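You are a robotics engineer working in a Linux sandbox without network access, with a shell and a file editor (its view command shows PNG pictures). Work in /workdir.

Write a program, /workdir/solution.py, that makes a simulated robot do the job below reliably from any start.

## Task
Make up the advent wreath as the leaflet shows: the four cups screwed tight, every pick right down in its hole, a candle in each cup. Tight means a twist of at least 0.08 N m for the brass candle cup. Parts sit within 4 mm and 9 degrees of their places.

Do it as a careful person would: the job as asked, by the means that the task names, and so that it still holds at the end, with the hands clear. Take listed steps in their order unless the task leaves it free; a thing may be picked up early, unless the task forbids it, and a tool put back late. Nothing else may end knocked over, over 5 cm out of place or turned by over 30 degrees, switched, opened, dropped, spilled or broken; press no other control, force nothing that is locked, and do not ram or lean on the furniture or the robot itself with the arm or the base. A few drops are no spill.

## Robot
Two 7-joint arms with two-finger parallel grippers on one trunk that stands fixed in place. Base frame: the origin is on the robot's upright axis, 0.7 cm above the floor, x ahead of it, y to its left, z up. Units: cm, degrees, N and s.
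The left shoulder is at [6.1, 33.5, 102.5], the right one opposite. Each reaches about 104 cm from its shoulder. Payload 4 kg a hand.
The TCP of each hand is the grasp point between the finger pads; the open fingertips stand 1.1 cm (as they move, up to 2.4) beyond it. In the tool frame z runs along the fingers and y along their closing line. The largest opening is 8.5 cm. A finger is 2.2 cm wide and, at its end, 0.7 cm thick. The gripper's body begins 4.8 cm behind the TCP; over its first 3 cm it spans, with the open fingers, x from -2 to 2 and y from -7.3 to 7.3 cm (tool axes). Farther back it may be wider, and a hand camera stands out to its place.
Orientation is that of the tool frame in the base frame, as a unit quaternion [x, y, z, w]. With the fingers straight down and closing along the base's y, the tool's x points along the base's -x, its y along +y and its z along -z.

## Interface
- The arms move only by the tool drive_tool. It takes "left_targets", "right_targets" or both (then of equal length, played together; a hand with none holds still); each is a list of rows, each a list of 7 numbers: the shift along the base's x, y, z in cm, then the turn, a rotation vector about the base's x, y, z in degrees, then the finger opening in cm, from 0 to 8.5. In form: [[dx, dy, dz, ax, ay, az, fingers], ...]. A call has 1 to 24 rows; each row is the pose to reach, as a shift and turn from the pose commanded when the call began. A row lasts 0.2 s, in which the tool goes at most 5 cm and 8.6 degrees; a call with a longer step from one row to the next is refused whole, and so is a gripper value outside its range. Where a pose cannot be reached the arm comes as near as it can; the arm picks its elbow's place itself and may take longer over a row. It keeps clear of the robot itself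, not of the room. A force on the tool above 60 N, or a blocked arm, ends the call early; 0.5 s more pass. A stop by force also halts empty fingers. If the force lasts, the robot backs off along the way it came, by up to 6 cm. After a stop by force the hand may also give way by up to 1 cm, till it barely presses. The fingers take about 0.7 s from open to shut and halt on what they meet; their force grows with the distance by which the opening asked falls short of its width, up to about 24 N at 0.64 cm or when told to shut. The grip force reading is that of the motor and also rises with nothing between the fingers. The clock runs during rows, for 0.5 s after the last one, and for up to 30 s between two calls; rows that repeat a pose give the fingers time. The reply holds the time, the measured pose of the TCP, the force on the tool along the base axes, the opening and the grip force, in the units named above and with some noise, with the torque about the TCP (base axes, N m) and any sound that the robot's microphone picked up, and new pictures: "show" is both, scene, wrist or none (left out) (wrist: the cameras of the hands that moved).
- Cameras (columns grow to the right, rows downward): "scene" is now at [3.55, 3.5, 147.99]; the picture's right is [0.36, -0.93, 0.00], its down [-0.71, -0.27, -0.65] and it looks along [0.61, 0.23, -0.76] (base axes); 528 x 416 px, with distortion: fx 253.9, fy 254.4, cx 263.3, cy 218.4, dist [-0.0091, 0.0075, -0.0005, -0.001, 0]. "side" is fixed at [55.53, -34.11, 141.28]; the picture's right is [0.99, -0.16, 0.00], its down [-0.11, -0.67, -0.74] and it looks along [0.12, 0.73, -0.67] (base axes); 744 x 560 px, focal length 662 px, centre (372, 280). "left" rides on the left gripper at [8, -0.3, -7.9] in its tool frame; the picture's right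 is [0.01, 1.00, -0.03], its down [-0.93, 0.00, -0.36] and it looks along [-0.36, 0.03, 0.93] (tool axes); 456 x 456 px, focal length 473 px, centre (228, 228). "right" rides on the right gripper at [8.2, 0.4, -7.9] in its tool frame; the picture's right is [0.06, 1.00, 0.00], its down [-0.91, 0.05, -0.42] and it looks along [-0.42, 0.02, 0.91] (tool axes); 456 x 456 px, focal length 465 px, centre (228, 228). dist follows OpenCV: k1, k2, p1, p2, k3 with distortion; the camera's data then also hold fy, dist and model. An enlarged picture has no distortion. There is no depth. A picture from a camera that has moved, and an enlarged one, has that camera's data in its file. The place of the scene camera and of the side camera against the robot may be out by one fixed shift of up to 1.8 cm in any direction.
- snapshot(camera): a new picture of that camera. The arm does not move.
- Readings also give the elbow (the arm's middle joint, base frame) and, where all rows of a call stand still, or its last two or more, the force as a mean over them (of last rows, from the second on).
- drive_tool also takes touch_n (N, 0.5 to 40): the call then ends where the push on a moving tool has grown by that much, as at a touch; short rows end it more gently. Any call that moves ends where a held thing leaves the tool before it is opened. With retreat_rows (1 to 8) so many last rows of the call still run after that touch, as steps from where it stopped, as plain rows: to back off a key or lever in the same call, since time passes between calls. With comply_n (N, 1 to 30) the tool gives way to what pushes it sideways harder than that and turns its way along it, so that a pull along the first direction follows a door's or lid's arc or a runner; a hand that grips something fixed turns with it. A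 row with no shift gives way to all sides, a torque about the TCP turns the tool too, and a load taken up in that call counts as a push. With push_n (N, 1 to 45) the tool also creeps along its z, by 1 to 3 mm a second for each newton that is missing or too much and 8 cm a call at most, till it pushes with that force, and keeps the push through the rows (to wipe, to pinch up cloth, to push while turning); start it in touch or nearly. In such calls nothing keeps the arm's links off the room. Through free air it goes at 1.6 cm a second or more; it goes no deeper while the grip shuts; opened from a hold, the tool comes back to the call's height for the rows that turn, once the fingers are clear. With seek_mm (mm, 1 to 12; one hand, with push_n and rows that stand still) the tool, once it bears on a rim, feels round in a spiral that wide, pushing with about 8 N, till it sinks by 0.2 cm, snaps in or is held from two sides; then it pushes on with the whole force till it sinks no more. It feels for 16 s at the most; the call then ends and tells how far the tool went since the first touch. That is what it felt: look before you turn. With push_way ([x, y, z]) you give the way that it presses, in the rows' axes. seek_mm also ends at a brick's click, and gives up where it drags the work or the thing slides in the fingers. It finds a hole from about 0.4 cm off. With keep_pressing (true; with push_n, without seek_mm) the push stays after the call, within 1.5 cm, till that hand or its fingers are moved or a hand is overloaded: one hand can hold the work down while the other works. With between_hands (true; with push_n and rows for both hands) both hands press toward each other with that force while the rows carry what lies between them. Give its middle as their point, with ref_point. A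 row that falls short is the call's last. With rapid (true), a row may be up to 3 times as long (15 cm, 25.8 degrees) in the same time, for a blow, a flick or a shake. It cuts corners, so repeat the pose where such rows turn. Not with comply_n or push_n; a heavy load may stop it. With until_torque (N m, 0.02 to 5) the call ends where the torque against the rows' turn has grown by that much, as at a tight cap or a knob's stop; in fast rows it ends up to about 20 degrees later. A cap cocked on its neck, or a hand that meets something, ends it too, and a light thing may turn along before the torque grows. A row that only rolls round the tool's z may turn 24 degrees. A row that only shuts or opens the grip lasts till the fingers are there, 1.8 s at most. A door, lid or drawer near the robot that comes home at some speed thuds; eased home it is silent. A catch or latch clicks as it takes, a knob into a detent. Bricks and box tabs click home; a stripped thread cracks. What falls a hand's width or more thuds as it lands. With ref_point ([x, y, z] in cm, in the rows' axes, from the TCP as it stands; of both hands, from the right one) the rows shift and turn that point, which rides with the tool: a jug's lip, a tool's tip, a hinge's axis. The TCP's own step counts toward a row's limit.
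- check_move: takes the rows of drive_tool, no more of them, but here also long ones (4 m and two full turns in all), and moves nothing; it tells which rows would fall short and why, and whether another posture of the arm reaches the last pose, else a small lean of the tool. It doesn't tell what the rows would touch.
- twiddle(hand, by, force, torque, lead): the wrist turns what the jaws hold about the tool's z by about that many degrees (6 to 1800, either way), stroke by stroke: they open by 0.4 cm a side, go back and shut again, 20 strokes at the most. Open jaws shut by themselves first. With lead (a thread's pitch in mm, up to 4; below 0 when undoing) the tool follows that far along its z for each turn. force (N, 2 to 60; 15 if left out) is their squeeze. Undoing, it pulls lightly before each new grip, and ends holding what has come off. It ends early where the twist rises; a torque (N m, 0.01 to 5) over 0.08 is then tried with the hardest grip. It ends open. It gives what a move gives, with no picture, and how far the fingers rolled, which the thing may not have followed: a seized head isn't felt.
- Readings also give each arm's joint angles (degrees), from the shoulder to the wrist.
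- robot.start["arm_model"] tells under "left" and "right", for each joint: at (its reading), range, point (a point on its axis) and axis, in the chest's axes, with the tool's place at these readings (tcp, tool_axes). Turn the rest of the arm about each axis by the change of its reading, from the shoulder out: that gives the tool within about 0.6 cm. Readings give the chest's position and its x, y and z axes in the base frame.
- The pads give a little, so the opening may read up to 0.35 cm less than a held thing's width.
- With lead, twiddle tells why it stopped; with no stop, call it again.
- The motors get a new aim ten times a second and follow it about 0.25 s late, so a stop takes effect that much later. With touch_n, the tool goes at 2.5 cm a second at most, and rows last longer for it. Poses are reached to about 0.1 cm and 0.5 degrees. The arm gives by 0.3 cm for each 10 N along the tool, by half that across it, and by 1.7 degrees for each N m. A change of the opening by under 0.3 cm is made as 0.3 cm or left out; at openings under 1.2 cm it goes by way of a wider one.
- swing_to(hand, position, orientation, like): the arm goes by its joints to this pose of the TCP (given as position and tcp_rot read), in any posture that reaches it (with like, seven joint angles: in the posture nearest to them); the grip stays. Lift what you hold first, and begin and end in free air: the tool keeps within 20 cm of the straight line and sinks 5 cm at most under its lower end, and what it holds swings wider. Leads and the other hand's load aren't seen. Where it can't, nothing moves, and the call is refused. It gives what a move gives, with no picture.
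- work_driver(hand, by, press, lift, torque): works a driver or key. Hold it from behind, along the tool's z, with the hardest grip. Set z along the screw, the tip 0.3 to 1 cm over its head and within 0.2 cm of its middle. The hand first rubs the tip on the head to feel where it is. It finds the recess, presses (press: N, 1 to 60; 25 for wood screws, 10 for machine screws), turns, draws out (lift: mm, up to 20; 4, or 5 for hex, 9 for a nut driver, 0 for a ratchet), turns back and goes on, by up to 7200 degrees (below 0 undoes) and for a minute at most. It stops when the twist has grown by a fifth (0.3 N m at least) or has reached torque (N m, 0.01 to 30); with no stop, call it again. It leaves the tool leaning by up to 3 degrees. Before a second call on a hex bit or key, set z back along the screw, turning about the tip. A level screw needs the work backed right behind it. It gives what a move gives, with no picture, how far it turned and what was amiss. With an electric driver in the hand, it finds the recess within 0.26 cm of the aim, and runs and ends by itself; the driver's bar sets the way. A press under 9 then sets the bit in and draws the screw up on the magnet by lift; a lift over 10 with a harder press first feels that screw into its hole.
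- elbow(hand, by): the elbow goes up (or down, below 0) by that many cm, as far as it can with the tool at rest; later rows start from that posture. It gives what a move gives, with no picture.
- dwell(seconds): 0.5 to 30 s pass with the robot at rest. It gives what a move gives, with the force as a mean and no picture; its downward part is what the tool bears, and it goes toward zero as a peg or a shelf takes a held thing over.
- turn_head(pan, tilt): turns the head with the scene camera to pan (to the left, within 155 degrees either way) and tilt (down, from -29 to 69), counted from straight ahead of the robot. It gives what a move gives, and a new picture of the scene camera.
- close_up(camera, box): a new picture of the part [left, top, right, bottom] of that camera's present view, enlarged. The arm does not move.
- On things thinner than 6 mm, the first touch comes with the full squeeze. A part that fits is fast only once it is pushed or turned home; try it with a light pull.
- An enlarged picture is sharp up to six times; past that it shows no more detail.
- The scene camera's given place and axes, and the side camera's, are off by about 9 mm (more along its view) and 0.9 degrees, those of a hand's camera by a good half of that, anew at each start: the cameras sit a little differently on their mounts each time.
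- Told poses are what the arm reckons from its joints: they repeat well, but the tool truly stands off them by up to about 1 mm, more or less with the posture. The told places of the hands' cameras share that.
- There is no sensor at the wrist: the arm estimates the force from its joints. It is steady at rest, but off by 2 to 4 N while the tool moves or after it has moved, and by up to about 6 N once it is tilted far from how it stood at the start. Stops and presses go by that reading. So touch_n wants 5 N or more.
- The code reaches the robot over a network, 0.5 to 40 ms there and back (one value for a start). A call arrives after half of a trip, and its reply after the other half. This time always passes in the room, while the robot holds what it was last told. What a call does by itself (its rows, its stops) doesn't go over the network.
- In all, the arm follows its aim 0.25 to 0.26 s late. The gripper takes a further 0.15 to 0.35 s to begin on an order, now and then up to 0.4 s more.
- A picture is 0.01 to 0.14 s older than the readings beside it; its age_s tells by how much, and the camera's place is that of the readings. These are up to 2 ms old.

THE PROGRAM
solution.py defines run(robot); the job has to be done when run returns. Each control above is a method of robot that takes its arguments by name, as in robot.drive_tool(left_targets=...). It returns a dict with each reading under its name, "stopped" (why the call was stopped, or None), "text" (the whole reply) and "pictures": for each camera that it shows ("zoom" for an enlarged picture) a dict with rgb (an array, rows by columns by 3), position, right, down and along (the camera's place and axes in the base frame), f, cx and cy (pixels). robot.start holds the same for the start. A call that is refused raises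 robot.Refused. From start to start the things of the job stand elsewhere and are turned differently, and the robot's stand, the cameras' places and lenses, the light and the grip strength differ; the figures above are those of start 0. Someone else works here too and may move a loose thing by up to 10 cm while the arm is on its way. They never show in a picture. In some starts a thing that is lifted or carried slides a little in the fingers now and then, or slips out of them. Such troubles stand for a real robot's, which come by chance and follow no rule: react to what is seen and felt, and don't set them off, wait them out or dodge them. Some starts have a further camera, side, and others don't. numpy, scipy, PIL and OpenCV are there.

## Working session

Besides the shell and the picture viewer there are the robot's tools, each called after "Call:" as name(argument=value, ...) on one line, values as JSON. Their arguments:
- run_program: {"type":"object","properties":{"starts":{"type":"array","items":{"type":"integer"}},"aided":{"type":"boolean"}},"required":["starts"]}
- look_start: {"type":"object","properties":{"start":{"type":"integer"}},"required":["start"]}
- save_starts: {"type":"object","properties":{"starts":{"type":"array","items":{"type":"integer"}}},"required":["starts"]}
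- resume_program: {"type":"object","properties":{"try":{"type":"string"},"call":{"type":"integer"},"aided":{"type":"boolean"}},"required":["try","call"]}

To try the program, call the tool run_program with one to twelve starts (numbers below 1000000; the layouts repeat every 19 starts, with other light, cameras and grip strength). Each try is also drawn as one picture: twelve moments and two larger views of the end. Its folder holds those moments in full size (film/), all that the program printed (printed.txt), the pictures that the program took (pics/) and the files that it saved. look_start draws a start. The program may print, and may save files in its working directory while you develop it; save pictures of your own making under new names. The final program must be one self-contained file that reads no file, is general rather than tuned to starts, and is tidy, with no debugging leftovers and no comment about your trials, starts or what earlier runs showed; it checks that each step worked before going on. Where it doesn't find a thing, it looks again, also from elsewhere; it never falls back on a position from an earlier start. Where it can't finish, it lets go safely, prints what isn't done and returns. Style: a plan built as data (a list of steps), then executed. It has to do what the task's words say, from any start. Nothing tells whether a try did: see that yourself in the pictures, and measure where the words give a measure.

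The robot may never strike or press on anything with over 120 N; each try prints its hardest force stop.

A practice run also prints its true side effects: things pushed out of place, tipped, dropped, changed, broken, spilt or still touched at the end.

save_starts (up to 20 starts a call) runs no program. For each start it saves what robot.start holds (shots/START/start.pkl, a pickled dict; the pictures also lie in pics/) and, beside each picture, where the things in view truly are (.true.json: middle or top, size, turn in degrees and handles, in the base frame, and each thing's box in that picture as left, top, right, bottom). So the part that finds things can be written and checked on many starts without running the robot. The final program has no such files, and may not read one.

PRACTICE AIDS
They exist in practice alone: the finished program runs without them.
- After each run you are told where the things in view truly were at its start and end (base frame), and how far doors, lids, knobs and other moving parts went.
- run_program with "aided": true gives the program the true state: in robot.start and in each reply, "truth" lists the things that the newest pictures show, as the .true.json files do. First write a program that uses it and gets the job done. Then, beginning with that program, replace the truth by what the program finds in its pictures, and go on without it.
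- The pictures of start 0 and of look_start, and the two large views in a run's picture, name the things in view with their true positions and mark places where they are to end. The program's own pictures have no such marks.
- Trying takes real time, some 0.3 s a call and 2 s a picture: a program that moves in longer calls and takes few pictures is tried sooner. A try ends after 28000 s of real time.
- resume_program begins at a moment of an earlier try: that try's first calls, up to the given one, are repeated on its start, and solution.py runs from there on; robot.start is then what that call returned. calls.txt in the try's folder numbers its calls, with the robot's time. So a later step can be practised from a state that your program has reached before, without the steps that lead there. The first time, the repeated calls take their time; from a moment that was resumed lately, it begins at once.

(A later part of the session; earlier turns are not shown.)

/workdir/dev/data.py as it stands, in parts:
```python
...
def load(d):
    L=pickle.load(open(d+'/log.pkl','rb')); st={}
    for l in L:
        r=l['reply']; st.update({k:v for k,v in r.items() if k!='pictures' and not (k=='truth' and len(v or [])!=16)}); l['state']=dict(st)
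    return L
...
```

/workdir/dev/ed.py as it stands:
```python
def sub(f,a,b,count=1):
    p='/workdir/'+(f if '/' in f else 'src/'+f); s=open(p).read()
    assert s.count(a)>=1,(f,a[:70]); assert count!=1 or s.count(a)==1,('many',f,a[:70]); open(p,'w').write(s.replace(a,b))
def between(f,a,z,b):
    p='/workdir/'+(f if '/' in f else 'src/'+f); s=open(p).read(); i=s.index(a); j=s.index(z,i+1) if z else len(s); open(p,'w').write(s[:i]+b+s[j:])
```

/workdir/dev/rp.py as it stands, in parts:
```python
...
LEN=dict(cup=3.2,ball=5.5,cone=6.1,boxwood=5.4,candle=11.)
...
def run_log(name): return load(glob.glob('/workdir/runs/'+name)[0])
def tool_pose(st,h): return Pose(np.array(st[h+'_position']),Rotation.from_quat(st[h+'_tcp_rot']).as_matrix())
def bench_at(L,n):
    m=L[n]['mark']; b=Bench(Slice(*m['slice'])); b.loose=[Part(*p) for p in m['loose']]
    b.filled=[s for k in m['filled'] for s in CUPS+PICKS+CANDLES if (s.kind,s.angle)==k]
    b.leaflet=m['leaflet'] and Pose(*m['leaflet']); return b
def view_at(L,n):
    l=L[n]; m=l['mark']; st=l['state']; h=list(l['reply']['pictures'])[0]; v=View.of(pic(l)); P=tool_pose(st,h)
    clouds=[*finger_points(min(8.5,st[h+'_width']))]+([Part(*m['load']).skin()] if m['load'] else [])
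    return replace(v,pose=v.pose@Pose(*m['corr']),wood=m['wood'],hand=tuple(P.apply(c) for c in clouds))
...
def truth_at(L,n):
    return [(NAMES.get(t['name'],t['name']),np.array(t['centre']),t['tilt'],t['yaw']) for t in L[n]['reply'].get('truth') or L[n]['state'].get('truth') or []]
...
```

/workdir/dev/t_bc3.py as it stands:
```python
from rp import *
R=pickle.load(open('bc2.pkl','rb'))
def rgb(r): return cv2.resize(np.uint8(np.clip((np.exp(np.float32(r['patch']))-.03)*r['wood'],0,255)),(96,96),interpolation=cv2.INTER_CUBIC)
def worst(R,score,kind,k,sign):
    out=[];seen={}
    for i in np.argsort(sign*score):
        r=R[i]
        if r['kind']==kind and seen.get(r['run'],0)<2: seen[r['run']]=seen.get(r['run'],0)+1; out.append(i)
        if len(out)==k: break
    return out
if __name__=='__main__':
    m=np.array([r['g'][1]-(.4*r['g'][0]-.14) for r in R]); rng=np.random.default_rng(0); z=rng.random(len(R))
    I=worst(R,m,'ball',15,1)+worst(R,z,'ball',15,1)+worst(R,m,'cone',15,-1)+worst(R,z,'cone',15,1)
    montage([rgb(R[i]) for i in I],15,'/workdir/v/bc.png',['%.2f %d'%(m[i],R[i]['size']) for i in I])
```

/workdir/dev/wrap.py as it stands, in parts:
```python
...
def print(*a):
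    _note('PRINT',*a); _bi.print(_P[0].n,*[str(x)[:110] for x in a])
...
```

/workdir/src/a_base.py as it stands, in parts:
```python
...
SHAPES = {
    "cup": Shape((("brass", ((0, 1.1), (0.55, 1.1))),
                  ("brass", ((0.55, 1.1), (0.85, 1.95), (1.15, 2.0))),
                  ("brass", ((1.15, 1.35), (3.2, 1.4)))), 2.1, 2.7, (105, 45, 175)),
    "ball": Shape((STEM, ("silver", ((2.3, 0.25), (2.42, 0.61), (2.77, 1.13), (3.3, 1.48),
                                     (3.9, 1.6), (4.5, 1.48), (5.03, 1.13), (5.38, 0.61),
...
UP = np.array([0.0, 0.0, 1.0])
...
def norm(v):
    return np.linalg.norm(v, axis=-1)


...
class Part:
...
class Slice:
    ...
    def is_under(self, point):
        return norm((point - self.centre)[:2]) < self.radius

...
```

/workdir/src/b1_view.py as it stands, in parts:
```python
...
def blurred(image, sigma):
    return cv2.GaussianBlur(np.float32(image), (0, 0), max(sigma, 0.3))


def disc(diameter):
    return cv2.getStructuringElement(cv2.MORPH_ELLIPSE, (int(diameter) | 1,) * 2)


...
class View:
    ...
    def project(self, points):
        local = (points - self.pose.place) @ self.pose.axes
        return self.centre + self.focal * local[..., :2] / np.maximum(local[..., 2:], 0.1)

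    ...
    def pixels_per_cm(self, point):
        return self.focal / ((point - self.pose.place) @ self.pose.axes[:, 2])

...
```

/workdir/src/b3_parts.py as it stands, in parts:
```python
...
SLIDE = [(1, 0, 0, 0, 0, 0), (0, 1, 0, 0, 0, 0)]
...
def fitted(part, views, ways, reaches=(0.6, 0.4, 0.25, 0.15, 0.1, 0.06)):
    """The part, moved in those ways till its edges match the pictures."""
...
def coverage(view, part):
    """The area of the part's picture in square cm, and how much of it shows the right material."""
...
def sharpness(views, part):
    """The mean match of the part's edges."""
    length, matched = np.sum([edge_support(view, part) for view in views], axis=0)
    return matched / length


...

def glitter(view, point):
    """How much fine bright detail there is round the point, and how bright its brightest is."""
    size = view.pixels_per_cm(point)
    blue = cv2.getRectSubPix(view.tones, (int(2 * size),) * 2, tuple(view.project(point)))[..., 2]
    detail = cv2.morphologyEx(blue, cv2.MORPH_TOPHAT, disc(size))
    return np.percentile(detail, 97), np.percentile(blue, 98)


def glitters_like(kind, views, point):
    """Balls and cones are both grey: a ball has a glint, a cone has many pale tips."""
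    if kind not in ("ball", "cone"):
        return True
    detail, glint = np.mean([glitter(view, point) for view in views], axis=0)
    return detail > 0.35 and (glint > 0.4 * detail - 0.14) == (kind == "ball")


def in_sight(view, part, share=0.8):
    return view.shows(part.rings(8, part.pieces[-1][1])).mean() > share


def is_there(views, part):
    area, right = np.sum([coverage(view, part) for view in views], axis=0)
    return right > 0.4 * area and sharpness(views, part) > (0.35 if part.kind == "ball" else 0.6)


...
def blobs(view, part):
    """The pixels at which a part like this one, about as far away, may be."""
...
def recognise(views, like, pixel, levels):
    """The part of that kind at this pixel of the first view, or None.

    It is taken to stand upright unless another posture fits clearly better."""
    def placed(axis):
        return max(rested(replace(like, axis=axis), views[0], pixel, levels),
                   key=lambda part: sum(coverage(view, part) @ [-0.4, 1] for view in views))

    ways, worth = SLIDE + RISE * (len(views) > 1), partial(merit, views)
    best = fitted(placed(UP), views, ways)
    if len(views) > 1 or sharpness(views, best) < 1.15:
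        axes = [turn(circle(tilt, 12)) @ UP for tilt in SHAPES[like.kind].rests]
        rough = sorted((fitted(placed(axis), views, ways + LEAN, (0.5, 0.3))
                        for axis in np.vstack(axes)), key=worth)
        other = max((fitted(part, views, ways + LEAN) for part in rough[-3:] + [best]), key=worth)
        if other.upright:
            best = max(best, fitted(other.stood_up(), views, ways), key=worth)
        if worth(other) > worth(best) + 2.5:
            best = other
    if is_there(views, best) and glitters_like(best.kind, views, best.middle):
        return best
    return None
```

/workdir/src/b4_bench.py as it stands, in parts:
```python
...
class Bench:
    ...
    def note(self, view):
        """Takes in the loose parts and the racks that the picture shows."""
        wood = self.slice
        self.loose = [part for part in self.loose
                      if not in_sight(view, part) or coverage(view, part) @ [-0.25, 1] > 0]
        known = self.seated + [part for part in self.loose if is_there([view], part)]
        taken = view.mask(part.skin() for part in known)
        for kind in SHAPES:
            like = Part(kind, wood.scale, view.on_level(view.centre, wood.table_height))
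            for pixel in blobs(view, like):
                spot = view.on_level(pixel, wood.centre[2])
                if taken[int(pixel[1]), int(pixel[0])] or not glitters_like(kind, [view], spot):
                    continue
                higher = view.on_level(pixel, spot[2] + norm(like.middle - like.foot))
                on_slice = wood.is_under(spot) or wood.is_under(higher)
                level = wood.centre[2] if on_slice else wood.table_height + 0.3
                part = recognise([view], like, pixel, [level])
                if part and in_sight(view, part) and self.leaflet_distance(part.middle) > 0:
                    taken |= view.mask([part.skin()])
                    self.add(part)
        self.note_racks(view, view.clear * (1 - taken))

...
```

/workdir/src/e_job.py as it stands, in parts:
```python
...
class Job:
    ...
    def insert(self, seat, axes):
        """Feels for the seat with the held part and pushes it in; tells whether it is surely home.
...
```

View /workdir/v/bc.png

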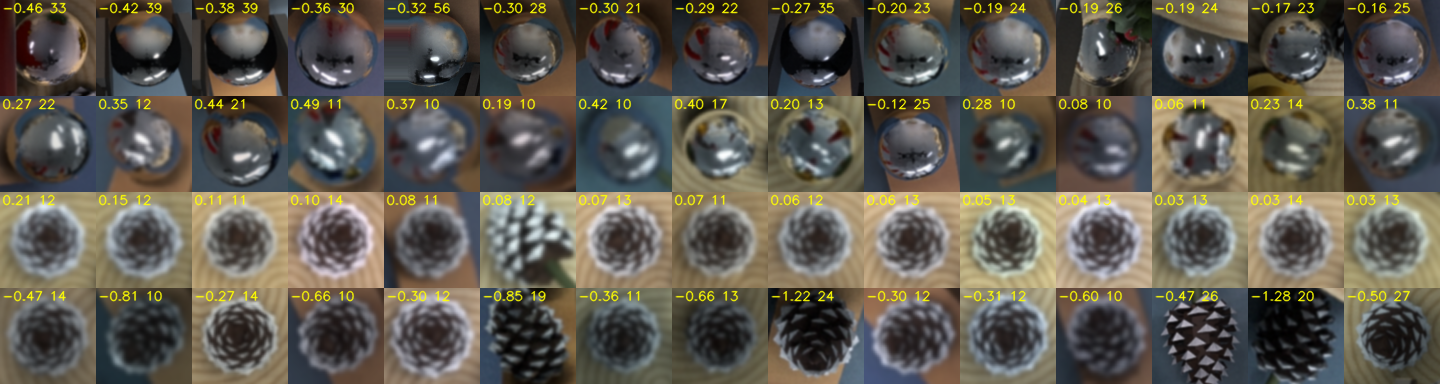

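```bash
cd /workdir/dev; cat > t_bc4.py <<'EOF'
from t_bc3 import *
from itertools import combinations
from scipy.optimize import minimize
rng=np.random.default_rng(0)
def feats(r,jit=0.15):
    t=np.float32(r['patch']); size=r['size']; n=len(t); y,x=(np.mgrid[:n,:n]-(n-1)/2)/size; o=rng.normal(size=2)*jit; d=np.hypot(x-o[0],y-o[1]); F={}
    g=t[...,1]; br=t[...,2]-t[...,0]; rg=t[...,0]-t[...,1]; gr=np.hypot(*np.gradient(g))*size
    top=cv2.morphologyEx(t[...,2],cv2.MORPH_TOPHAT,disc(size)); fine=abs(g-blurred(g,.15*size))
    for rad in (.8,1.2):
        m=d<rad; P=lambda a,q:np.percentile(a[m],q)
        F.update({f'br25_{rad}':P(br,25),f'br50_{rad}':P(br,50),f'br75_{rad}':P(br,75),f'rg50_{rad}':P(rg,50),f'g25_{rad}':P(g,25),f'g50_{rad}':P(g,50),f'g90_{rad}':P(g,90),f'g100_{rad}':P(g,100),
          f'gr10_{rad}':np.log(P(gr,10)+.05),f'gr25_{rad}':np.log(P(gr,25)+.05),f'gr50_{rad}':np.log(P(gr,50)),f'gr95_{rad}':np.log(P(gr,95)),f'top97_{rad}':P(top,97),f'top70_{rad}':P(top,70),f'f25_{rad}':np.log(P(fine,25)+1e-3),f'f50_{rad}':np.log(P(fine,50)),f'f97_{rad}':np.log(P(fine,97))})
    F['size']=np.log(size); return F
if __name__=='__main__':
    R=[r for r in R if r['size']<34]
    FF=[feats(r) for r in R]; names=list(FF[0]); X=np.array([[f[k] for k in names] for f in FF]); Y=np.array([r['kind']=='ball' for r in R])
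    pickle.dump((names,X,Y),open('bc4.pkl','wb'))
    for k in (1,2,3):
        res=[]
        for c in combinations(range(len(names)),k):
            x=X[:,c]; w=np.linalg.solve(np.atleast_2d(np.cov(x[Y].T)+np.cov(x[~Y].T)),x[Y].mean(0)-x[~Y].mean(0)); s=x@w; a,b=np.median(s[Y]),np.median(s[~Y])
            res.append(((np.percentile(s[Y],.3)-np.percentile(s[~Y],99.7))/(a-b),(s[Y].min()-s[~Y].max())/(a-b),[names[i] for i in c],w/(a-b)))
        for r in sorted(res,key=lambda r:-r[0])[:6]: print('%.2f %.2f'%r[:2],*r[2:])
EOF
timeout 570 python3 t_bc4.py
```

```text
74.89 106.66 ['top97_0.8'] [66.05]
-0.34 -2.41 ['gr10_1.2'] [-1.39]
-0.37 -2.73 ['gr25_1.2'] [-1.28]
-0.41 -9.10 ['rg50_0.8'] [-7.04]
-0.43 -1.65 ['g25_0.8'] [1.21]
-0.49 -0.92 ['g100_1.2'] [2.06]
0.22 -0.41 ['g100_0.8', 'f50_0.8'] [ 0.91 -0.41]
0.14 -0.65 ['g100_0.8', 'f25_0.8'] [ 0.91 -0.35]
0.10 -0.44 ['g100_0.8', 'f50_1.2'] [ 0.9 -0.4]
0.08 -0.42 ['g100_0.8', 'gr50_0.8'] [ 0.96 -0.42]
0.07 -4.15 ['rg50_0.8', 'gr10_1.2'] [-3.13 -0.77]
0.07 -0.92 ['g100_0.8', 'f25_1.2'] [ 0.89 -0.37]
0.27 -0.41 ['g100_0.8', 'f50_0.8', 'g90_1.2'] [ 1.24 -0.42 -0.62]
0.25 -0.39 ['g100_0.8', 'f50_1.2', 'f97_1.2'] [ 0.81 -0.6   0.27]
0.24 -0.38 ['g100_0.8', 'gr95_1.2', 'f50_1.2'] [ 0.81  0.2  -0.56]
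0.24 -0.39 ['g100_0.8', 'f50_0.8', 'f97_0.8'] [ 0.9  -0.45  0.06]
0.24 -0.40 ['g100_0.8', 'gr95_0.8', 'f50_1.2'] [ 0.82  0.17 -0.55]
0.23 -0.53 ['g100_0.8', 'f50_0.8', 'g50_1.2'] [ 1.06 -0.51 -0.3 ]
```

```bash
cd /workdir/dev; cat > t_bc5.py <<'EOF'
from t_bc3 import *
from itertools import combinations
from scipy.optimize import minimize
rng=np.random.default_rng(0)
def feats(r,jit=0.12):
    t=np.float32(r['patch']); size=r['size']; n=len(t); y,x=(np.mgrid[:n,:n]-(n-1)/2)/size; o=rng.normal(size=2)*jit; d=np.hypot(x-o[0],y-o[1]); F={}
    g=t[...,1]; b=t[...,2]; br=t[...,2]-t[...,0]; rg=t[...,0]-t[...,1]
    for rad in (.8,1.1,1.4):
        m=d<rad; P=lambda a,q:np.percentile(a[m],q)
        F.update({f'br50_{rad}':P(br,50),f'g50_{rad}':P(b,50),f'g85_{rad}':P(b,85),f'g100_{rad}':P(b,100),f'brs_{rad}':np.log(br[m].std()),f'rgs_{rad}':np.log(rg[m].std())})
        for s in (.08,.2):
            fine=abs(b-blurred(b,s*size)); F.update({f'f50_{s}_{rad}':np.log(P(fine,50)),f'f97_{s}_{rad}':np.log(P(fine,97))})
        pk=(b==cv2.dilate(b,disc(.35*size)))&(b-cv2.erode(b,disc(.6*size))>.25); F[f'pk_{rad}']=np.sqrt(pk[m].sum())
    F['ring']=b[d<.7].mean()-b[(d>.9)&(d<1.4)].mean(); F['size']=np.log(size); return F
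R=[r for r in R if r['size']<30 and r['tilt']<125]
FF=[feats(r) for r in R]; names=list(FF[0]); X=np.array([[f[k] for k in names] for f in FF]); Y=np.array([r['kind']=='ball' for r in R]); C=np.array([r['size']>18 for r in R])
pickle.dump((names,X,Y,C),open('bc4.pkl','wb'))
S=np.cov(X[Y].T)+np.cov(X[~Y].T); D=X[Y].mean(0)-X[~Y].mean(0)
for k in (2,3,4):
    res=[]
    cs=sorted(combinations(range(len(names)),k),key=lambda c:-D[list(c)]@np.linalg.solve(S[np.ix_(c,c)],D[list(c)]))[:1500]
    for c in cs:
        x=X[:,c]; w=np.linalg.solve(S[np.ix_(c,c)],D[list(c)]); s=x@w; a,b=np.median(s[Y]),np.median(s[~Y])
        res.append(((np.percentile(s[Y],.2)-np.percentile(s[~Y],99.8))/(a-b),(s[Y].min()-s[~Y].max())/(a-b),(s[Y&C].min()-s[~Y&C].max())/(a-b),[names[i] for i in c],w/(a-b)))
    for r in sorted(res,key=lambda r:-r[0])[:5]: print('%.2f %.2f %.2f'%r[:3],*r[3:])
EOF
timeout 570 python3 t_bc5.py
```

```text
0.22 -0.07 0.15 ['g100_0.8', 'f50_0.08_0.8'] [ 0.81 -0.36]
0.16 -0.04 -0.04 ['g100_0.8', 'f50_0.2_0.8'] [ 0.91 -0.42]
0.11 -0.24 0.04 ['g100_0.8', 'f50_0.08_1.1'] [ 0.83 -0.36]
0.09 -0.20 -0.08 ['g100_0.8', 'f50_0.2_1.1'] [ 0.92 -0.41]
0.06 -0.42 0.15 ['f50_0.08_0.8', 'g100_1.1'] [-0.43  1.  ]
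0.30 -0.41 -0.17 ['g100_0.8', 'f50_0.08_1.1', 'rgs_1.4'] [ 0.68 -0.37  0.24]
0.29 -0.73 0.01 ['f50_0.08_0.8', 'g100_1.1', 'g85_1.4'] [-0.39  1.33 -0.83]
0.29 -0.08 0.23 ['g100_0.8', 'f50_0.08_1.1', 'f97_0.08_1.1'] [ 0.71 -0.56  0.26]
0.28 -0.20 0.05 ['g100_0.8', 'f50_0.08_0.8', 'g85_1.1'] [ 1.08 -0.4  -0.44]
0.28 -0.14 0.15 ['g100_0.8', 'f97_0.08_0.8', 'f50_0.08_1.1'] [ 0.74  0.22 -0.53]
0.36 -0.49 -0.12 ['g100_0.8', 'f50_0.2_1.1', 'g85_1.4', 'brs_1.4'] [ 0.8  -0.45 -0.45  0.26]
0.34 -0.36 0.14 ['g100_0.8', 'f50_0.08_0.8', 'g85_1.4', 'brs_1.4'] [ 0.75 -0.36 -0.4   0.19]
0.33 -0.33 0.07 ['g100_0.8', 'f50_0.08_0.8', 'g85_1.4', 'rgs_1.4'] [ 0.88 -0.36 -0.51  0.06]
0.32 -0.52 0.00 ['g100_0.8', 'f50_0.08_1.1', 'rgs_1.4', 'f97_0.2_1.4'] [ 0.58 -0.52  0.15  0.32]
0.32 -0.42 0.01 ['g100_0.8', 'f50_0.08_1.1', 'g85_1.4', 'brs_1.4'] [ 0.68 -0.36 -0.35  0.27]
```

```bash
cd /workdir/dev; cat > t_bc6.py <<'EOF'
from t_bc3 import *
from scipy.optimize import minimize
R=[r for r in R if r['size']<30]; Y=np.array([r['kind']=='ball' for r in R]); C=np.array([r['size']>18 for r in R]); y=2*Y-1
def feats(r,side,s,q,rng):
    b=np.float32(r['patch'][...,2]); size=r['size']; c=(len(b)-1)/2+rng.normal(size=2)*.12*size
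    b=cv2.getRectSubPix(b,(int(side*size),)*2,tuple(c)); f=abs(b-blurred(b,s*size))
    return [b.max(),*np.log(np.percentile(f,q)),np.percentile(b,85),np.log(size/15),1]
for side,s,q in [(1.5,.08,(50,97)),(1.8,.08,(50,97)),(2,.08,(50,97)),(1.8,.05,(50,97)),(1.8,.08,(35,97)),(1.8,.08,(50,99)),(1.8,.08,(60,99))]:
    rng=np.random.default_rng(0); X=np.array([feats(r,side,s,q,rng) for r in R])
    for cols in ([0,1,5],[0,1,2,5],[0,1,2,3,5],[0,1,2,4,5]):
        x=X[:,cols]; w=minimize(lambda w:np.log1p(np.exp(2-y*(x@w))).sum()+.1*w[:-1]@w[:-1],np.zeros(len(cols))).x; w/=w[0]; m=x@w
        print(side,s,q,w,'err far',(m[Y&~C]<0).sum(),(m[~Y&~C]>0).sum(),'close',(m[Y&C]<0).sum(),(m[~Y&C]>0).sum(),np.percentile(m[Y&C],[0,1,50]),np.percentile(m[~Y&C],[100,99,50]))
EOF
timeout 570 python3 t_bc6.py 2>&1 | grep -v Warn
```

```text
1.5 0.08 (50, 97) [ 1.   -0.48 -1.73] err far 0 1 close 3 0 [-0.08  0.17  0.54] [-0.21 -0.3  -0.84]
1.5 0.08 (50, 97) [ 1.   -0.56  0.12 -1.77] err far 0 1 close 2 0 [-0.03  0.23  0.6 ] [-0.19 -0.28 -0.82]
1.5 0.08 (50, 97) [ 1.   -0.83  0.21  0.44 -2.37] err far 0 2 close 2 0 [-0.09  0.26  0.81] [-0.16 -0.53 -1.33]
1.5 0.08 (50, 97) [ 1.   -0.54  0.01  0.19 -1.87] err far 0 1 close 1 0 [-0.    0.27  0.67] [-0.17 -0.25 -0.79]
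1.8 0.08 (50, 97) [ 1.   -0.44 -1.73] err far 0 9 close 3 0 [-0.05  0.1   0.4 ] [-0.27 -0.35 -0.85]
1.8 0.08 (50, 97) [ 1.   -0.67  0.3  -1.91] err far 0 5 close 0 0 [0.11 0.16 0.56] [-0.13 -0.28 -0.83]
1.8 0.08 (50, 97) [ 1.   -0.96  0.47  0.56 -2.42] err far 0 3 close 0 0 [0.02 0.2  0.77] [-0.1  -0.43 -1.32]
1.8 0.08 (50, 97) [ 1.   -0.69  0.26  0.09 -2.  ] err far 0 6 close 0 0 [0.13 0.19 0.6 ] [-0.12 -0.28 -0.84]
2 0.08 (50, 97) [ 1.   -0.44 -1.74] err far 0 21 close 1 0 [-0.1   0.08  0.35] [-0.19 -0.3  -0.81]
2 0.08 (50, 97) [ 1.   -0.8   0.44 -2.08] err far 0 4 close 0 1 [0.08 0.17 0.59] [ 0.11 -0.3  -0.85]
2 0.08 (50, 97) [ 1.   -1.1   0.67  0.53 -2.55] err far 0 5 close 0 0 [0.1  0.2  0.79] [-0.05 -0.36 -1.24]
2 0.08 (50, 97) [ 1.   -0.82  0.43  0.05 -2.15] err far 0 5 close 0 2 [0.1  0.19 0.61] [ 0.13 -0.3  -0.85]
1.8 0.05 (50, 97) [ 1.   -0.37 -1.78] err far 0 9 close 3 0 [-0.1   0.09  0.37] [-0.2  -0.29 -0.8 ]
1.8 0.05 (50, 97) [ 1.   -0.64  0.32 -2.05] err far 0 4 close 0 0 [0.1  0.16 0.54] [-0.15 -0.29 -0.82]
1.8 0.05 (50, 97) [ 1.   -0.86  0.46  0.43 -2.49] err far 0 5 close 0 0 [0.05 0.19 0.71] [-0.03 -0.42 -1.2 ]
1.8 0.05 (50, 97) [ 1.   -0.65  0.25  0.18 -2.23] err far 0 5 close 0 0 [0.12 0.2  0.62] [-0.13 -0.27 -0.82]
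1.8 0.08 (35, 97) [ 1.   -0.46 -1.98] err far 0 8 close 2 0 [-0.02  0.1   0.45] [-0.2  -0.33 -0.89]
1.8 0.08 (35, 97) [ 1.   -0.59  0.2  -2.08] err far 0 5 close 0 1 [0.07 0.18 0.55] [ 0.04 -0.27 -0.85]
1.8 0.08 (35, 97) [ 1.   -0.92  0.39  0.64 -2.83] err far 0 3 close 1 1 [-0.07  0.22  0.83] [ 0.02 -0.43 -1.44]
1.8 0.08 (35, 97) [ 1.   -0.59  0.18  0.04 -2.12] err far 0 5 close 0 1 [0.08 0.18 0.57] [ 0.05 -0.28 -0.85]
1.8 0.08 (50, 99) [ 1.   -0.44 -1.73] err far 0 9 close 3 0 [-0.05  0.1   0.4 ] [-0.27 -0.35 -0.85]
1.8 0.08 (50, 99) [ 1.   -0.67  0.3  -1.96] err far 0 5 close 0 0 [0.11 0.17 0.58] [-0.17 -0.31 -0.85]
1.8 0.08 (50, 99) [ 1.   -0.96  0.48  0.6  -2.53] err far 0 5 close 0 0 [0.11 0.2  0.81] [-0.1  -0.49 -1.37]
1.8 0.08 (50, 99) [ 1.   -0.69  0.27  0.1  -2.05] err far 0 5 close 0 0 [0.13 0.19 0.62] [-0.15 -0.3  -0.85]
1.8 0.08 (60, 99) [ 1.   -0.42 -1.56] err far 0 10 close 5 0 [-0.09  0.08  0.37] [-0.23 -0.3  -0.8 ]
1.8 0.08 (60, 99) [ 1.   -0.69  0.33 -1.8 ] err far 0 5 close 0 0 [0.08 0.14 0.54] [-0.25 -0.31 -0.82]
1.8 0.08 (60, 99) [ 1.   -0.92  0.48  0.5  -2.17] err far 0 5 close 0 0 [0.09 0.17 0.72] [-0.13 -0.42 -1.23]
1.8 0.08 (60, 99) [ 1.   -0.73  0.3   0.15 -1.95] err far 0 5 close 0 0 [0.11 0.18 0.62] [-0.24 -0.3  -0.82]
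```

```bash
cd /workdir/dev; cat > /tmp/p2.py <<'EOF'
import sys; sys.path.insert(0,'/workdir/dev')
from ed import *
between('b3_parts.py','def glitter(view, point):','def in_sight(','''def glitters_like(kind, view, point):
    """Balls and cones are both grey: a ball is smooth but for its glints, a cone is all tips."""
    if kind not in ("ball", "cone"):
        return True
    size = view.pixels_per_cm(point)
    blue = cv2.getRectSubPix(view.tones, (int(1.8 * size),) * 2, tuple(view.project(point)))[..., 2]
    sparkle = np.percentile(cv2.morphologyEx(blue, cv2.MORPH_TOPHAT, disc(size)), 97)
    common, rare = np.log(np.percentile(abs(blue - blurred(blue, 0.08 * size)), [55, 99]) + 1e-5)
    return sparkle > 0.33 and (blue.max() + 0.31 * rare - 0.68 * common > 1.88) == (kind == "ball")


''')
sub('b3_parts.py','if is_there(views, best) and glitters_like(best.kind, views, best.middle):','if is_there(views, best) and any(glitters_like(best.kind, view, best.middle) for view in views):')
sub('b4_bench.py','glitters_like(kind, [view], spot)','glitters_like(kind, view, spot)')
EOF
python3 /tmp/p2.py; cat > t_marg.py <<'EOF'
"""margins of the is_there gate for true upright parts, in the views where it is applied"""
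from rp import *
from multiprocessing import Pool
import os
def one(d):
    if not os.path.exists(d+'/log.pkl'): return []
    L=load(d); out=[]
    for n,l in enumerate(L[:1100]):
        m=l['mark']; st=l['stack']
        if l['name']!='snapshot' or not m or m.get('wood') is None: continue
        where=next((w for w in('inspect','grip','looks_right','check_wreath') if w in st),None)
        if not where: continue
        b=bench_at(L,n); v=view_at(L,n); s=b.slice.scale
        T=[Part(k,s,c-UP*LEN[k]/2*s) for k,c,t,_ in truth_at(L,n) if k in LEN and t<8]
        if where=='inspect': T=[p for p in T if norm(v.project(p.middle)-v.centre)<30]
        elif where=='grip': P=tool_pose(l['state'],m['arm']); T=[p for p in T if norm((p.middle-P.place)[:2])<1.8]
        elif where=='looks_right': T=[p for p in T if b.slice.is_under(p.middle) and any(norm(p.middle-q.middle)<1 for q in b.loose)]
        for p in T:
            q=fitted(p,[v],SLIDE); a,r=coverage(v,q); bl=blobs(v,q) if where=='inspect' else None
            out.append((where,p.kind,r/max(a,1e-6),sharpness([v],q),norm(q.middle-p.middle),0 if bl is None else norm(bl-v.project(q.middle)).min(initial=999)/v.pixels_per_cm(q.middle),glitters_like(p.kind,v,q.middle),d[-11:],n))
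    return out
if __name__=='__main__':
    cv2.setNumThreads(0)
    ds=sorted(glob.glob('/workdir/runs/01[6-9]_*')+glob.glob('/workdir/runs/02*'))
    with Pool() as P: R=sum(P.map(one,ds,1),[])
    pickle.dump(R,open('marg.pkl','wb'))
    for w in('inspect','grip','looks_right','check_wreath'):
        for k in SHAPES:
            X=np.array([r[2:7] for r in R if r[:2]==(w,k)],float)
            if len(X): print(w,k,len(X),'cov',np.percentile(X[:,0],[0,1,5,50]),'sharp',np.percentile(X[:,1],[0,1,5,50]),'off',np.percentile(X[:,2],[50,99,100]),'blob',np.percentile(X[:,3],[99,100]),'glit',int((1-X[:,4]).sum()))
EOF
timeout 575 python3 t_marg.py 2>&1 | tail -22
```

```text
inspect cup 290 cov [0.7  0.81 0.89 0.95] sharp [0.72 1.05 1.22 1.51] off [0.1  0.31 0.33] blob [0.43 0.45] glit 0
inspect ball 142 cov [0.42 0.43 0.51 0.61] sharp [0.4  0.5  0.71 0.85] off [0.08 0.28 0.32] blob [0.11 0.12] glit 0
inspect cone 140 cov [0.44 0.57 0.82 0.93] sharp [0.6  0.88 1.29 1.42] off [0.09 0.25 0.3 ] blob [0.61 0.82] glit 0
inspect boxwood 208 cov [0.59 0.62 0.66 0.73] sharp [0.91 0.93 0.99 1.16] off [0.09 0.28 0.31] blob [1.02 1.39] glit 0
inspect candle 176 cov [0.78 0.8  0.83 0.91] sharp [1.46 1.47 1.5  1.74] off [0.08 0.23 0.27] blob [1.77 1.8 ] glit 0
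grip cup 232 cov [0.9  0.93 0.95 0.98] sharp [1.19 1.22 1.28 1.51] off [0.08 0.23 0.25] blob [0. 0.] glit 0
grip ball 56 cov [0.46 0.47 0.54 0.64] sharp [0.63 0.65 0.77 0.87] off [0.11 0.25 0.25] blob [0. 0.] glit 0
grip cone 64 cov [0.72 0.73 0.77 0.87] sharp [1.19 1.21 1.26 1.37] off [0.1  0.26 0.26] blob [0. 0.] glit 0
grip boxwood 102 cov [0.61 0.66 0.68 0.73] sharp [0.91 0.92 0.96 1.11] off [0.09 0.27 0.3 ] blob [0. 0.] glit 0
grip candle 88 cov [0.72 0.72 0.77 0.83] sharp [1.36 1.37 1.4  1.54] off [0.09 0.22 0.23] blob [0. 0.] glit 0
looks_right cup 97 cov [0.69 0.86 0.91 0.97] sharp [0.97 0.98 1.16 1.31] off [0.1  0.2  0.21] blob [0. 0.] glit 0
looks_right ball 46 cov [0.49 0.49 0.52 0.57] sharp [0.36 0.37 0.41 0.52] off [0.11 0.32 0.32] blob [0. 0.] glit 0
looks_right cone 52 cov [0.91 0.91 0.92 0.95] sharp [1.27 1.29 1.32 1.42] off [0.08 0.19 0.2 ] blob [0. 0.] glit 0
looks_right boxwood 85 cov [0.52 0.55 0.57 0.63] sharp [1.34 1.34 1.36 1.47] off [0.08 0.22 0.22] blob [0. 0.] glit 0
looks_right candle 75 cov [0.62 0.62 0.66 0.73] sharp [1.34 1.34 1.35 1.46] off [0.08 0.2  0.24] blob [0. 0.] glit 0
check_wreath cup 51 cov [0.47 0.48 0.5  0.56] sharp [0.73 0.74 0.76 0.94] off [0.11 0.2  0.2 ] blob [0. 0.] glit 0
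check_wreath ball 34 cov [0.51 0.51 0.52 0.56] sharp [0.46 0.46 0.48 0.56] off [0.08 0.16 0.17] blob [0. 0.] glit 0
check_wreath cone 34 cov [0.93 0.93 0.93 0.96] sharp [1.26 1.26 1.29 1.55] off [0.07 0.14 0.14] blob [0. 0.] glit 0
check_wreath boxwood 68 cov [0.56 0.56 0.58 0.64] sharp [1.23 1.26 1.29 1.37] off [0.09 0.2  0.21] blob [0. 0.] glit 0
check_wreath candle 68 cov [0.6  0.6  0.62 0.69] sharp [1.13 1.18 1.27 1.39] off [0.08 0.17 0.17] blob [0. 0.] glit 0
```

```bash
cd /workdir/runs; awk '$1>=1215 && $1<=1390' 022_start76/notes.txt | grep -E "inspect|plan_re|SLIDE" | sed -E 's/\( \((left right|right left)\).*\) ->/->/; s/calls.*cpu//' | cut -c1-150 | head -30; cd ../dev; python3 - <<'EOF'
from rp import *
L=run_log('022_start76')
for n in (1225,1245,1262,1279,1300,1340,1360,1380): print(n,[t[1:] for t in truth_at(L,n) if t[0]=='boxwood' and t[2]>8])
EOF
```

```text
1219 2481.6 inspect ( boxwood[68.65 14.13 76.01]) -> boxwood[68.59 14.12 76.26]   1.5
1223 2488.7 inspect ( boxwood[56.59 10.21 78.78]<179@134) -> boxwood[56.52 10.32 78.66]<179@96   1.6
1223 2488.7 plan_regrip -> None   63.8
1223 2488.7 plan_rescue -> T(17.6 right [56.52 10.38 76.35]l0@45c45 [52.88 13.95 75.93]l0@45c45)   3.7
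1239 2546.7 inspect ( boxwood[52.95 13.92 78.66]<179@68) -> boxwood[52.98 13.91 78.43]<178@155   1.5
1239 2546.7 plan_regrip -> None   63.0
1239 2546.7 plan_rescue -> T(17.6 right [52.88 13.95 76.12]l0@45c45 [56.16 10.02 75.94]l0@45c45)   3.9
1254 2600.1 inspect ( boxwood[56.23  9.99 78.44]<178@155) -> boxwood[56.43 10.02 78.48]<176@166   1.6
1254 2600.1 plan_regrip -> None   59.7
1254 2600.1 plan_rescue -> T(17.6 right [56.2  10.06 76.18]l0@45c45 [52.87 13.93 75.95]l0@45c45)   3.9
1269 2653.4 inspect ( boxwood[53.15 13.95 78.46]<176@168) -> boxwood[52.98 13.91 78.46]<178@162   1.7
1269 2653.4 plan_regrip -> None   67.3
1269 2653.4 plan_rescue -> T(17.6 right [52.88 13.93 76.15]l0@45c45 [56.16 10.02 75.94]l0@45c45)   3.7
1292 2724.5 inspect ( boxwood[56.33 10.05 78.46]<178@146) -> boxwood[56.05 10.08 78.63]<178@153   2.0
1292 2724.5 plan_regrip -> None   59.1
1292 2724.5 plan_rescue -> T(17.6 right [55.95 10.12 76.32]l0@45c45 [53.01 13.87 75.94]l0@45c45)   3.8
1308 2782.8 inspect ( boxwood[53.1  13.85 78.63]<178@146) -> boxwood[53.32 13.97 78.39]<175@170   1.6
1308 2782.8 plan_regrip -> None   61.4
1308 2782.8 plan_rescue -> T(17.6 right [53.06 13.99 76.09]l0@45c45 [56.28  9.94 75.95]l0@45c45)   3.9
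1314 2820.1 SLIDE boxwood 0.77
1331 2860.8 inspect ( boxwood[53.35 14.01 78.3 ]<175@170) -> boxwood[53.13 14.12 78.56]<177@164   1.8
1331 2860.8 plan_regrip -> None   50.9
1331 2860.8 plan_rescue -> T(17.6 right [52.99 14.15 76.26]l0@45c45 [56.28  9.97 75.94]l0@45c45)   3.1
1347 2919.4 inspect ( boxwood[56.47  9.98 78.55]<177@164) -> boxwood[56.46  9.99 78.42]<177@-178   1.6
1347 2919.4 plan_regrip -> None   47.4
1347 2919.4 plan_rescue -> T(17.6 right [56.27  9.97 76.12]l0@45c45 [52.99 13.87 75.94]l0@45c45)   3.0
1362 2972.6 inspect ( boxwood[53.22 13.95 78.41]<177@-176) -> boxwood[53.23 13.87 78.39]<175@167   1.6
1362 2972.6 plan_regrip -> None   47.6
1362 2972.6 plan_rescue -> T(17.6 right [52.98 13.9  76.09]l0@45c45 [56.28  9.96 75.95]l0@45c45)   3.1
1377 3025.7 inspect ( boxwood[56.62  9.96 78.41]<175@164) -> boxwood[56.4   9.99 78.42]<177@174   1.7
1225 [(array([56.7, 10.4, 75.8]), 180, 107.0)]
1245 [(array([52.9, 14. , 79.3]), 180, 108.0)]
1262 [(array([52.8, 14. , 78.6]), 180, 109.0)]
1279 [(array([56.1, 10.1, 75.8]), 180, 109.0)]
1300 [(array([56. , 10.3, 79.4]), 180, 110.0)]
1340 [(array([56.3, 10. , 78.5]), 180, 112.0)]
1360 [(array([53. , 14. , 75.8]), 180, 113.0)]
1380 [(array([56.3, 10.1, 75.8]), 180, 113.0)]
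```

```bash
cd /workdir/runs; awk '$1>=570 && $1<=700' 022_start79/notes.txt | sed -E 's/calls.*cpu.*//' | cut -c1-170 | head -16; cd ../dev; python3 ti.py '022_start7[679]' 14 | cut -c1-330
```

```text
 574 1145.4 relocate (  [66.4  12.48 78.63] 15) -> True slice [66.41 12.44 78.63] -7.3 1.063 
 576 1147.7 recover () -> None  
 580 1153.6 inspect ( cone[63.13 12.9  76.5 ]) -> cone[63.04 12.87 76.34]  
 580 1153.6 place ( the cone at 180 degrees) -> None  
 584 1161.4 inspect ( ball[54.06 26.78 73.61]) -> ball[54.03 26.65 73.64]  
 590 1170.5 SLIDE ball 0.53
 591 1175.6 slippage (  ball[54.04 26.61 77.12]) -> 0.60  
 591 1175.6 take ( ball[54.03 26.65 73.64] T(5.0 left [54.03 26.65 79.09]l0@-7c-7 [66.    9.17 81.95]l0@-7c-7)) -> None left w 1.01 
 593 1178.1 slippage (  ball[62.98  9.55 81.19]) -> 0.60  
 593 1178.1 relocate (  [66.    9.17 78.63] 2) -> True slice [66.41 12.44 78.63] -7.3 1.063 
 595 1179.8 slippage (  ball[66.04  9.15 81.25]) -> 0.50  
 698 1424.6 insert ( the ball at -90 degrees ) FAILED
 698 1424.6 place ( the ball at -90 degrees) FAILED
 698 1424.6 PRINT place: the ball at -90 degrees does not go in
022_start76 584 the ball at 90 degrees tilt 55 in-hand err [(array([-0.03,  0.12, -0.29]), 9)]
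    (0.45 0.25 0.26) (0.01 0.01 0.24) (0.06 -0.07 0.26) (-0.07 0.06 0.26) (-0.08 -0.12 0.28) (0.07 0.23 0.24) (0.15 0.03 0.27) (0.07 -0.17 0.26) (-0.01 0.19 0.26) (-0.21 0.09 0.28) (-0.14 -0.04 0.28) (0.20 -0.13 0.26) (0.38 -0.12 0.25) (0.45 0.30 0.25) (0.36 -0.58 0.24) (0.13 0.06 0.23)
022_start76 711 the ball at 90 degrees tilt 55 in-hand err [(array([-0.01,  0.13, -0.16]), 6)]
    (0.53 0.21 0.24) (0.06 0.09 -0.55) (-0.05 0.02 0.22) (-0.00 -0.13 0.22) (0.13 -0.01 0.23) (-0.01 0.12 -0.46) (-0.10 0.04 0.22) (0.07 -0.13 0.23) (-0.03 0.20 -0.39) (-0.13 -0.04 0.23) (-0.25 0.09 0.22) (0.09 -0.23 0.22) (-0.00 0.51 0.21) (-0.38 0.55 0.19) (0.45 -0.02 0.21) (-0.37 -0.22 0.21)
022_start76 838 the ball at 90 degrees tilt 55 in-hand err [(array([-0.02,  0.15, -0.19]), 7)]
    (0.51 0.21 0.25) (0.01 -0.00 0.27) (-0.04 0.13 0.26) (0.03 -0.13 0.25) (-0.11 0.00 0.26) (0.11 0.01 0.24) (-0.07 -0.16 0.25) (0.13 0.17 -0.38) (0.12 -0.13 0.25) (-0.10 0.16 0.29) (0.13 -0.26 0.28) (-0.23 -0.00 0.28) (0.08 0.12 0.26) (-0.48 0.05 0.24) (-0.32 0.36 0.27) (0.46 -0.11 0.26)
022_start76 965 the ball at 90 degrees tilt 55 in-hand err [(array([-0.02,  0.12, -0.22]), 5)]
    (0.54 0.14 0.27) (0.54 0.14 0.27) (0.01 -0.01 0.25) (-0.05 0.07 0.22) (0.04 -0.07 0.23) (0.08 0.06 0.25) (-0.06 -0.08 0.25) (-0.08 0.24 0.24) (0.12 -0.14 0.23) (-0.18 -0.00 0.25) (0.04 -0.18 0.23) (0.04 0.17 0.23) (0.23 0.09 -0.61) (0.29 -0.10 -1.60)
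022_start76 1137 the boxwood at -90 degrees tilt 25 in-hand err [(array([ 0.01, -0.05, -0.36]), 5)]
    (-0.30 -0.54 0.46) (0.04 0.07 0.46) (-0.03 -0.06 0.45) (-0.10 0.04 0.44) (0.14 -0.06 0.43) (-0.03 0.13 0.44) (0.02 -0.20 0.47) (-0.17 -0.07 0.45) (0.14 0.08 0.41) (-0.19 0.11 0.46) (0.22 -0.08 0.44) (0.06 -0.12 0.46) (0.25 -0.29 0.46) (-0.58 0.15 0.43) (0.04 0.13 -0.41) (0.03 0.10 -1.06)
022_start76 cup4 cup4 cup3 cup3 con6 con3 bal6 bal51 bal51 bal51 bal14 box3 box3 box36
022_start77 578 the cone at 180 degrees tilt 50 in-hand err [(array([-0.06, -0.26, -0.2 ]), 8)]
    (-0.51 0.10 0.09) (-0.51 0.10 0.09) (-0.05 -0.09 -0.01) (0.03 0.10 0.11) (0.09 -0.09 0.09) (-0.09 0.00 0.05) (0.07 0.10 0.08) (-0.01 0.16 0.08) (-0.08 -0.12 -0.66) (0.12 -0.02 0.10) (-0.09 -0.17 -0.61) (-0.11 0.04 0.08) (-0.28 0.24 0.10) (0.32 -0.19 0.09) (0.42 0.11 0.08) (-0.16 0.51 0.07)
022_start77 711 the cone at 180 degrees tilt 45 in-hand err [(array([-0.  , -0.21, -0.22]), 8)]
    (-0.52 0.07 0.16) (-0.51 0.07 0.16) (0.02 -0.03 -0.60) (0.05 0.12 0.10) (-0.13 0.01 0.16) (0.03 -0.03 -0.59) (0.04 -0.07 -0.53) (0.02 -0.11 -0.50) (-0.13 0.10 0.13) (-0.14 -0.21 0.13) (0.18 0.03 0.14) (-0.00 0.23 0.14) (-0.26 0.10 0.11) (0.09 -0.49 0.10) (-0.33 -0.20 0.10) (0.23 0.39 0.12)
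022_start77 cup6 cup4 cup4 cup4 con6 con52 con52 con6 bal11
022_start79 597 the ball at -90 degrees tilt 0 in-hand err [(array([ 0.06, -0.14,  0.14]), 6)]
    (-0.10 -0.55 -0.18) (-0.10 -0.55 -0.18) (0.00 -0.00 -0.19) (-0.12 0.01 -0.17) (0.12 -0.01 -0.20) (0.09 0.16 -0.18) (0.04 -0.10 -0.19) (-0.12 0.15 -0.19) (-0.01 -0.10 -0.18) (-0.24 -0.13 -0.19) (0.21 -0.07 -0.20) (-0.01 0.27 -0.22) (0.06 0.42 -0.99) (0.49 -0.01 -1.00) (0.10 -0.38 -1.00) (0.27 0.25 -1.01)
022_start79 1073 the candle at 135 degrees tilt 55 in-hand err [(array([-0.18, -0.47, -0.06]), 1)]
    (0.57 -0.16 2.84) (0.57 -0.16 1.18) (0.61 -0.22 0.14) (-0.03 0.05 0.10) (0.06 -0.12 0.11) (0.09 0.05 0.10) (-0.03 -0.08 0.09) (0.00 0.15 0.11) (-0.12 -0.01 0.10) (-0.09 -0.22 0.10) (0.16 -0.05 0.12) (0.11 0.19 0.12) (0.13 0.12 0.12) (0.03 0.21 0.10) (0.11 0.35 -0.90) (0.09 0.36 -2.01)
022_start79 cup4 cup4 cup4 cup4 con4 con6 bal52 bal5 bal6 box4 box3 box3 box3 can5 can5 can5 can20
```

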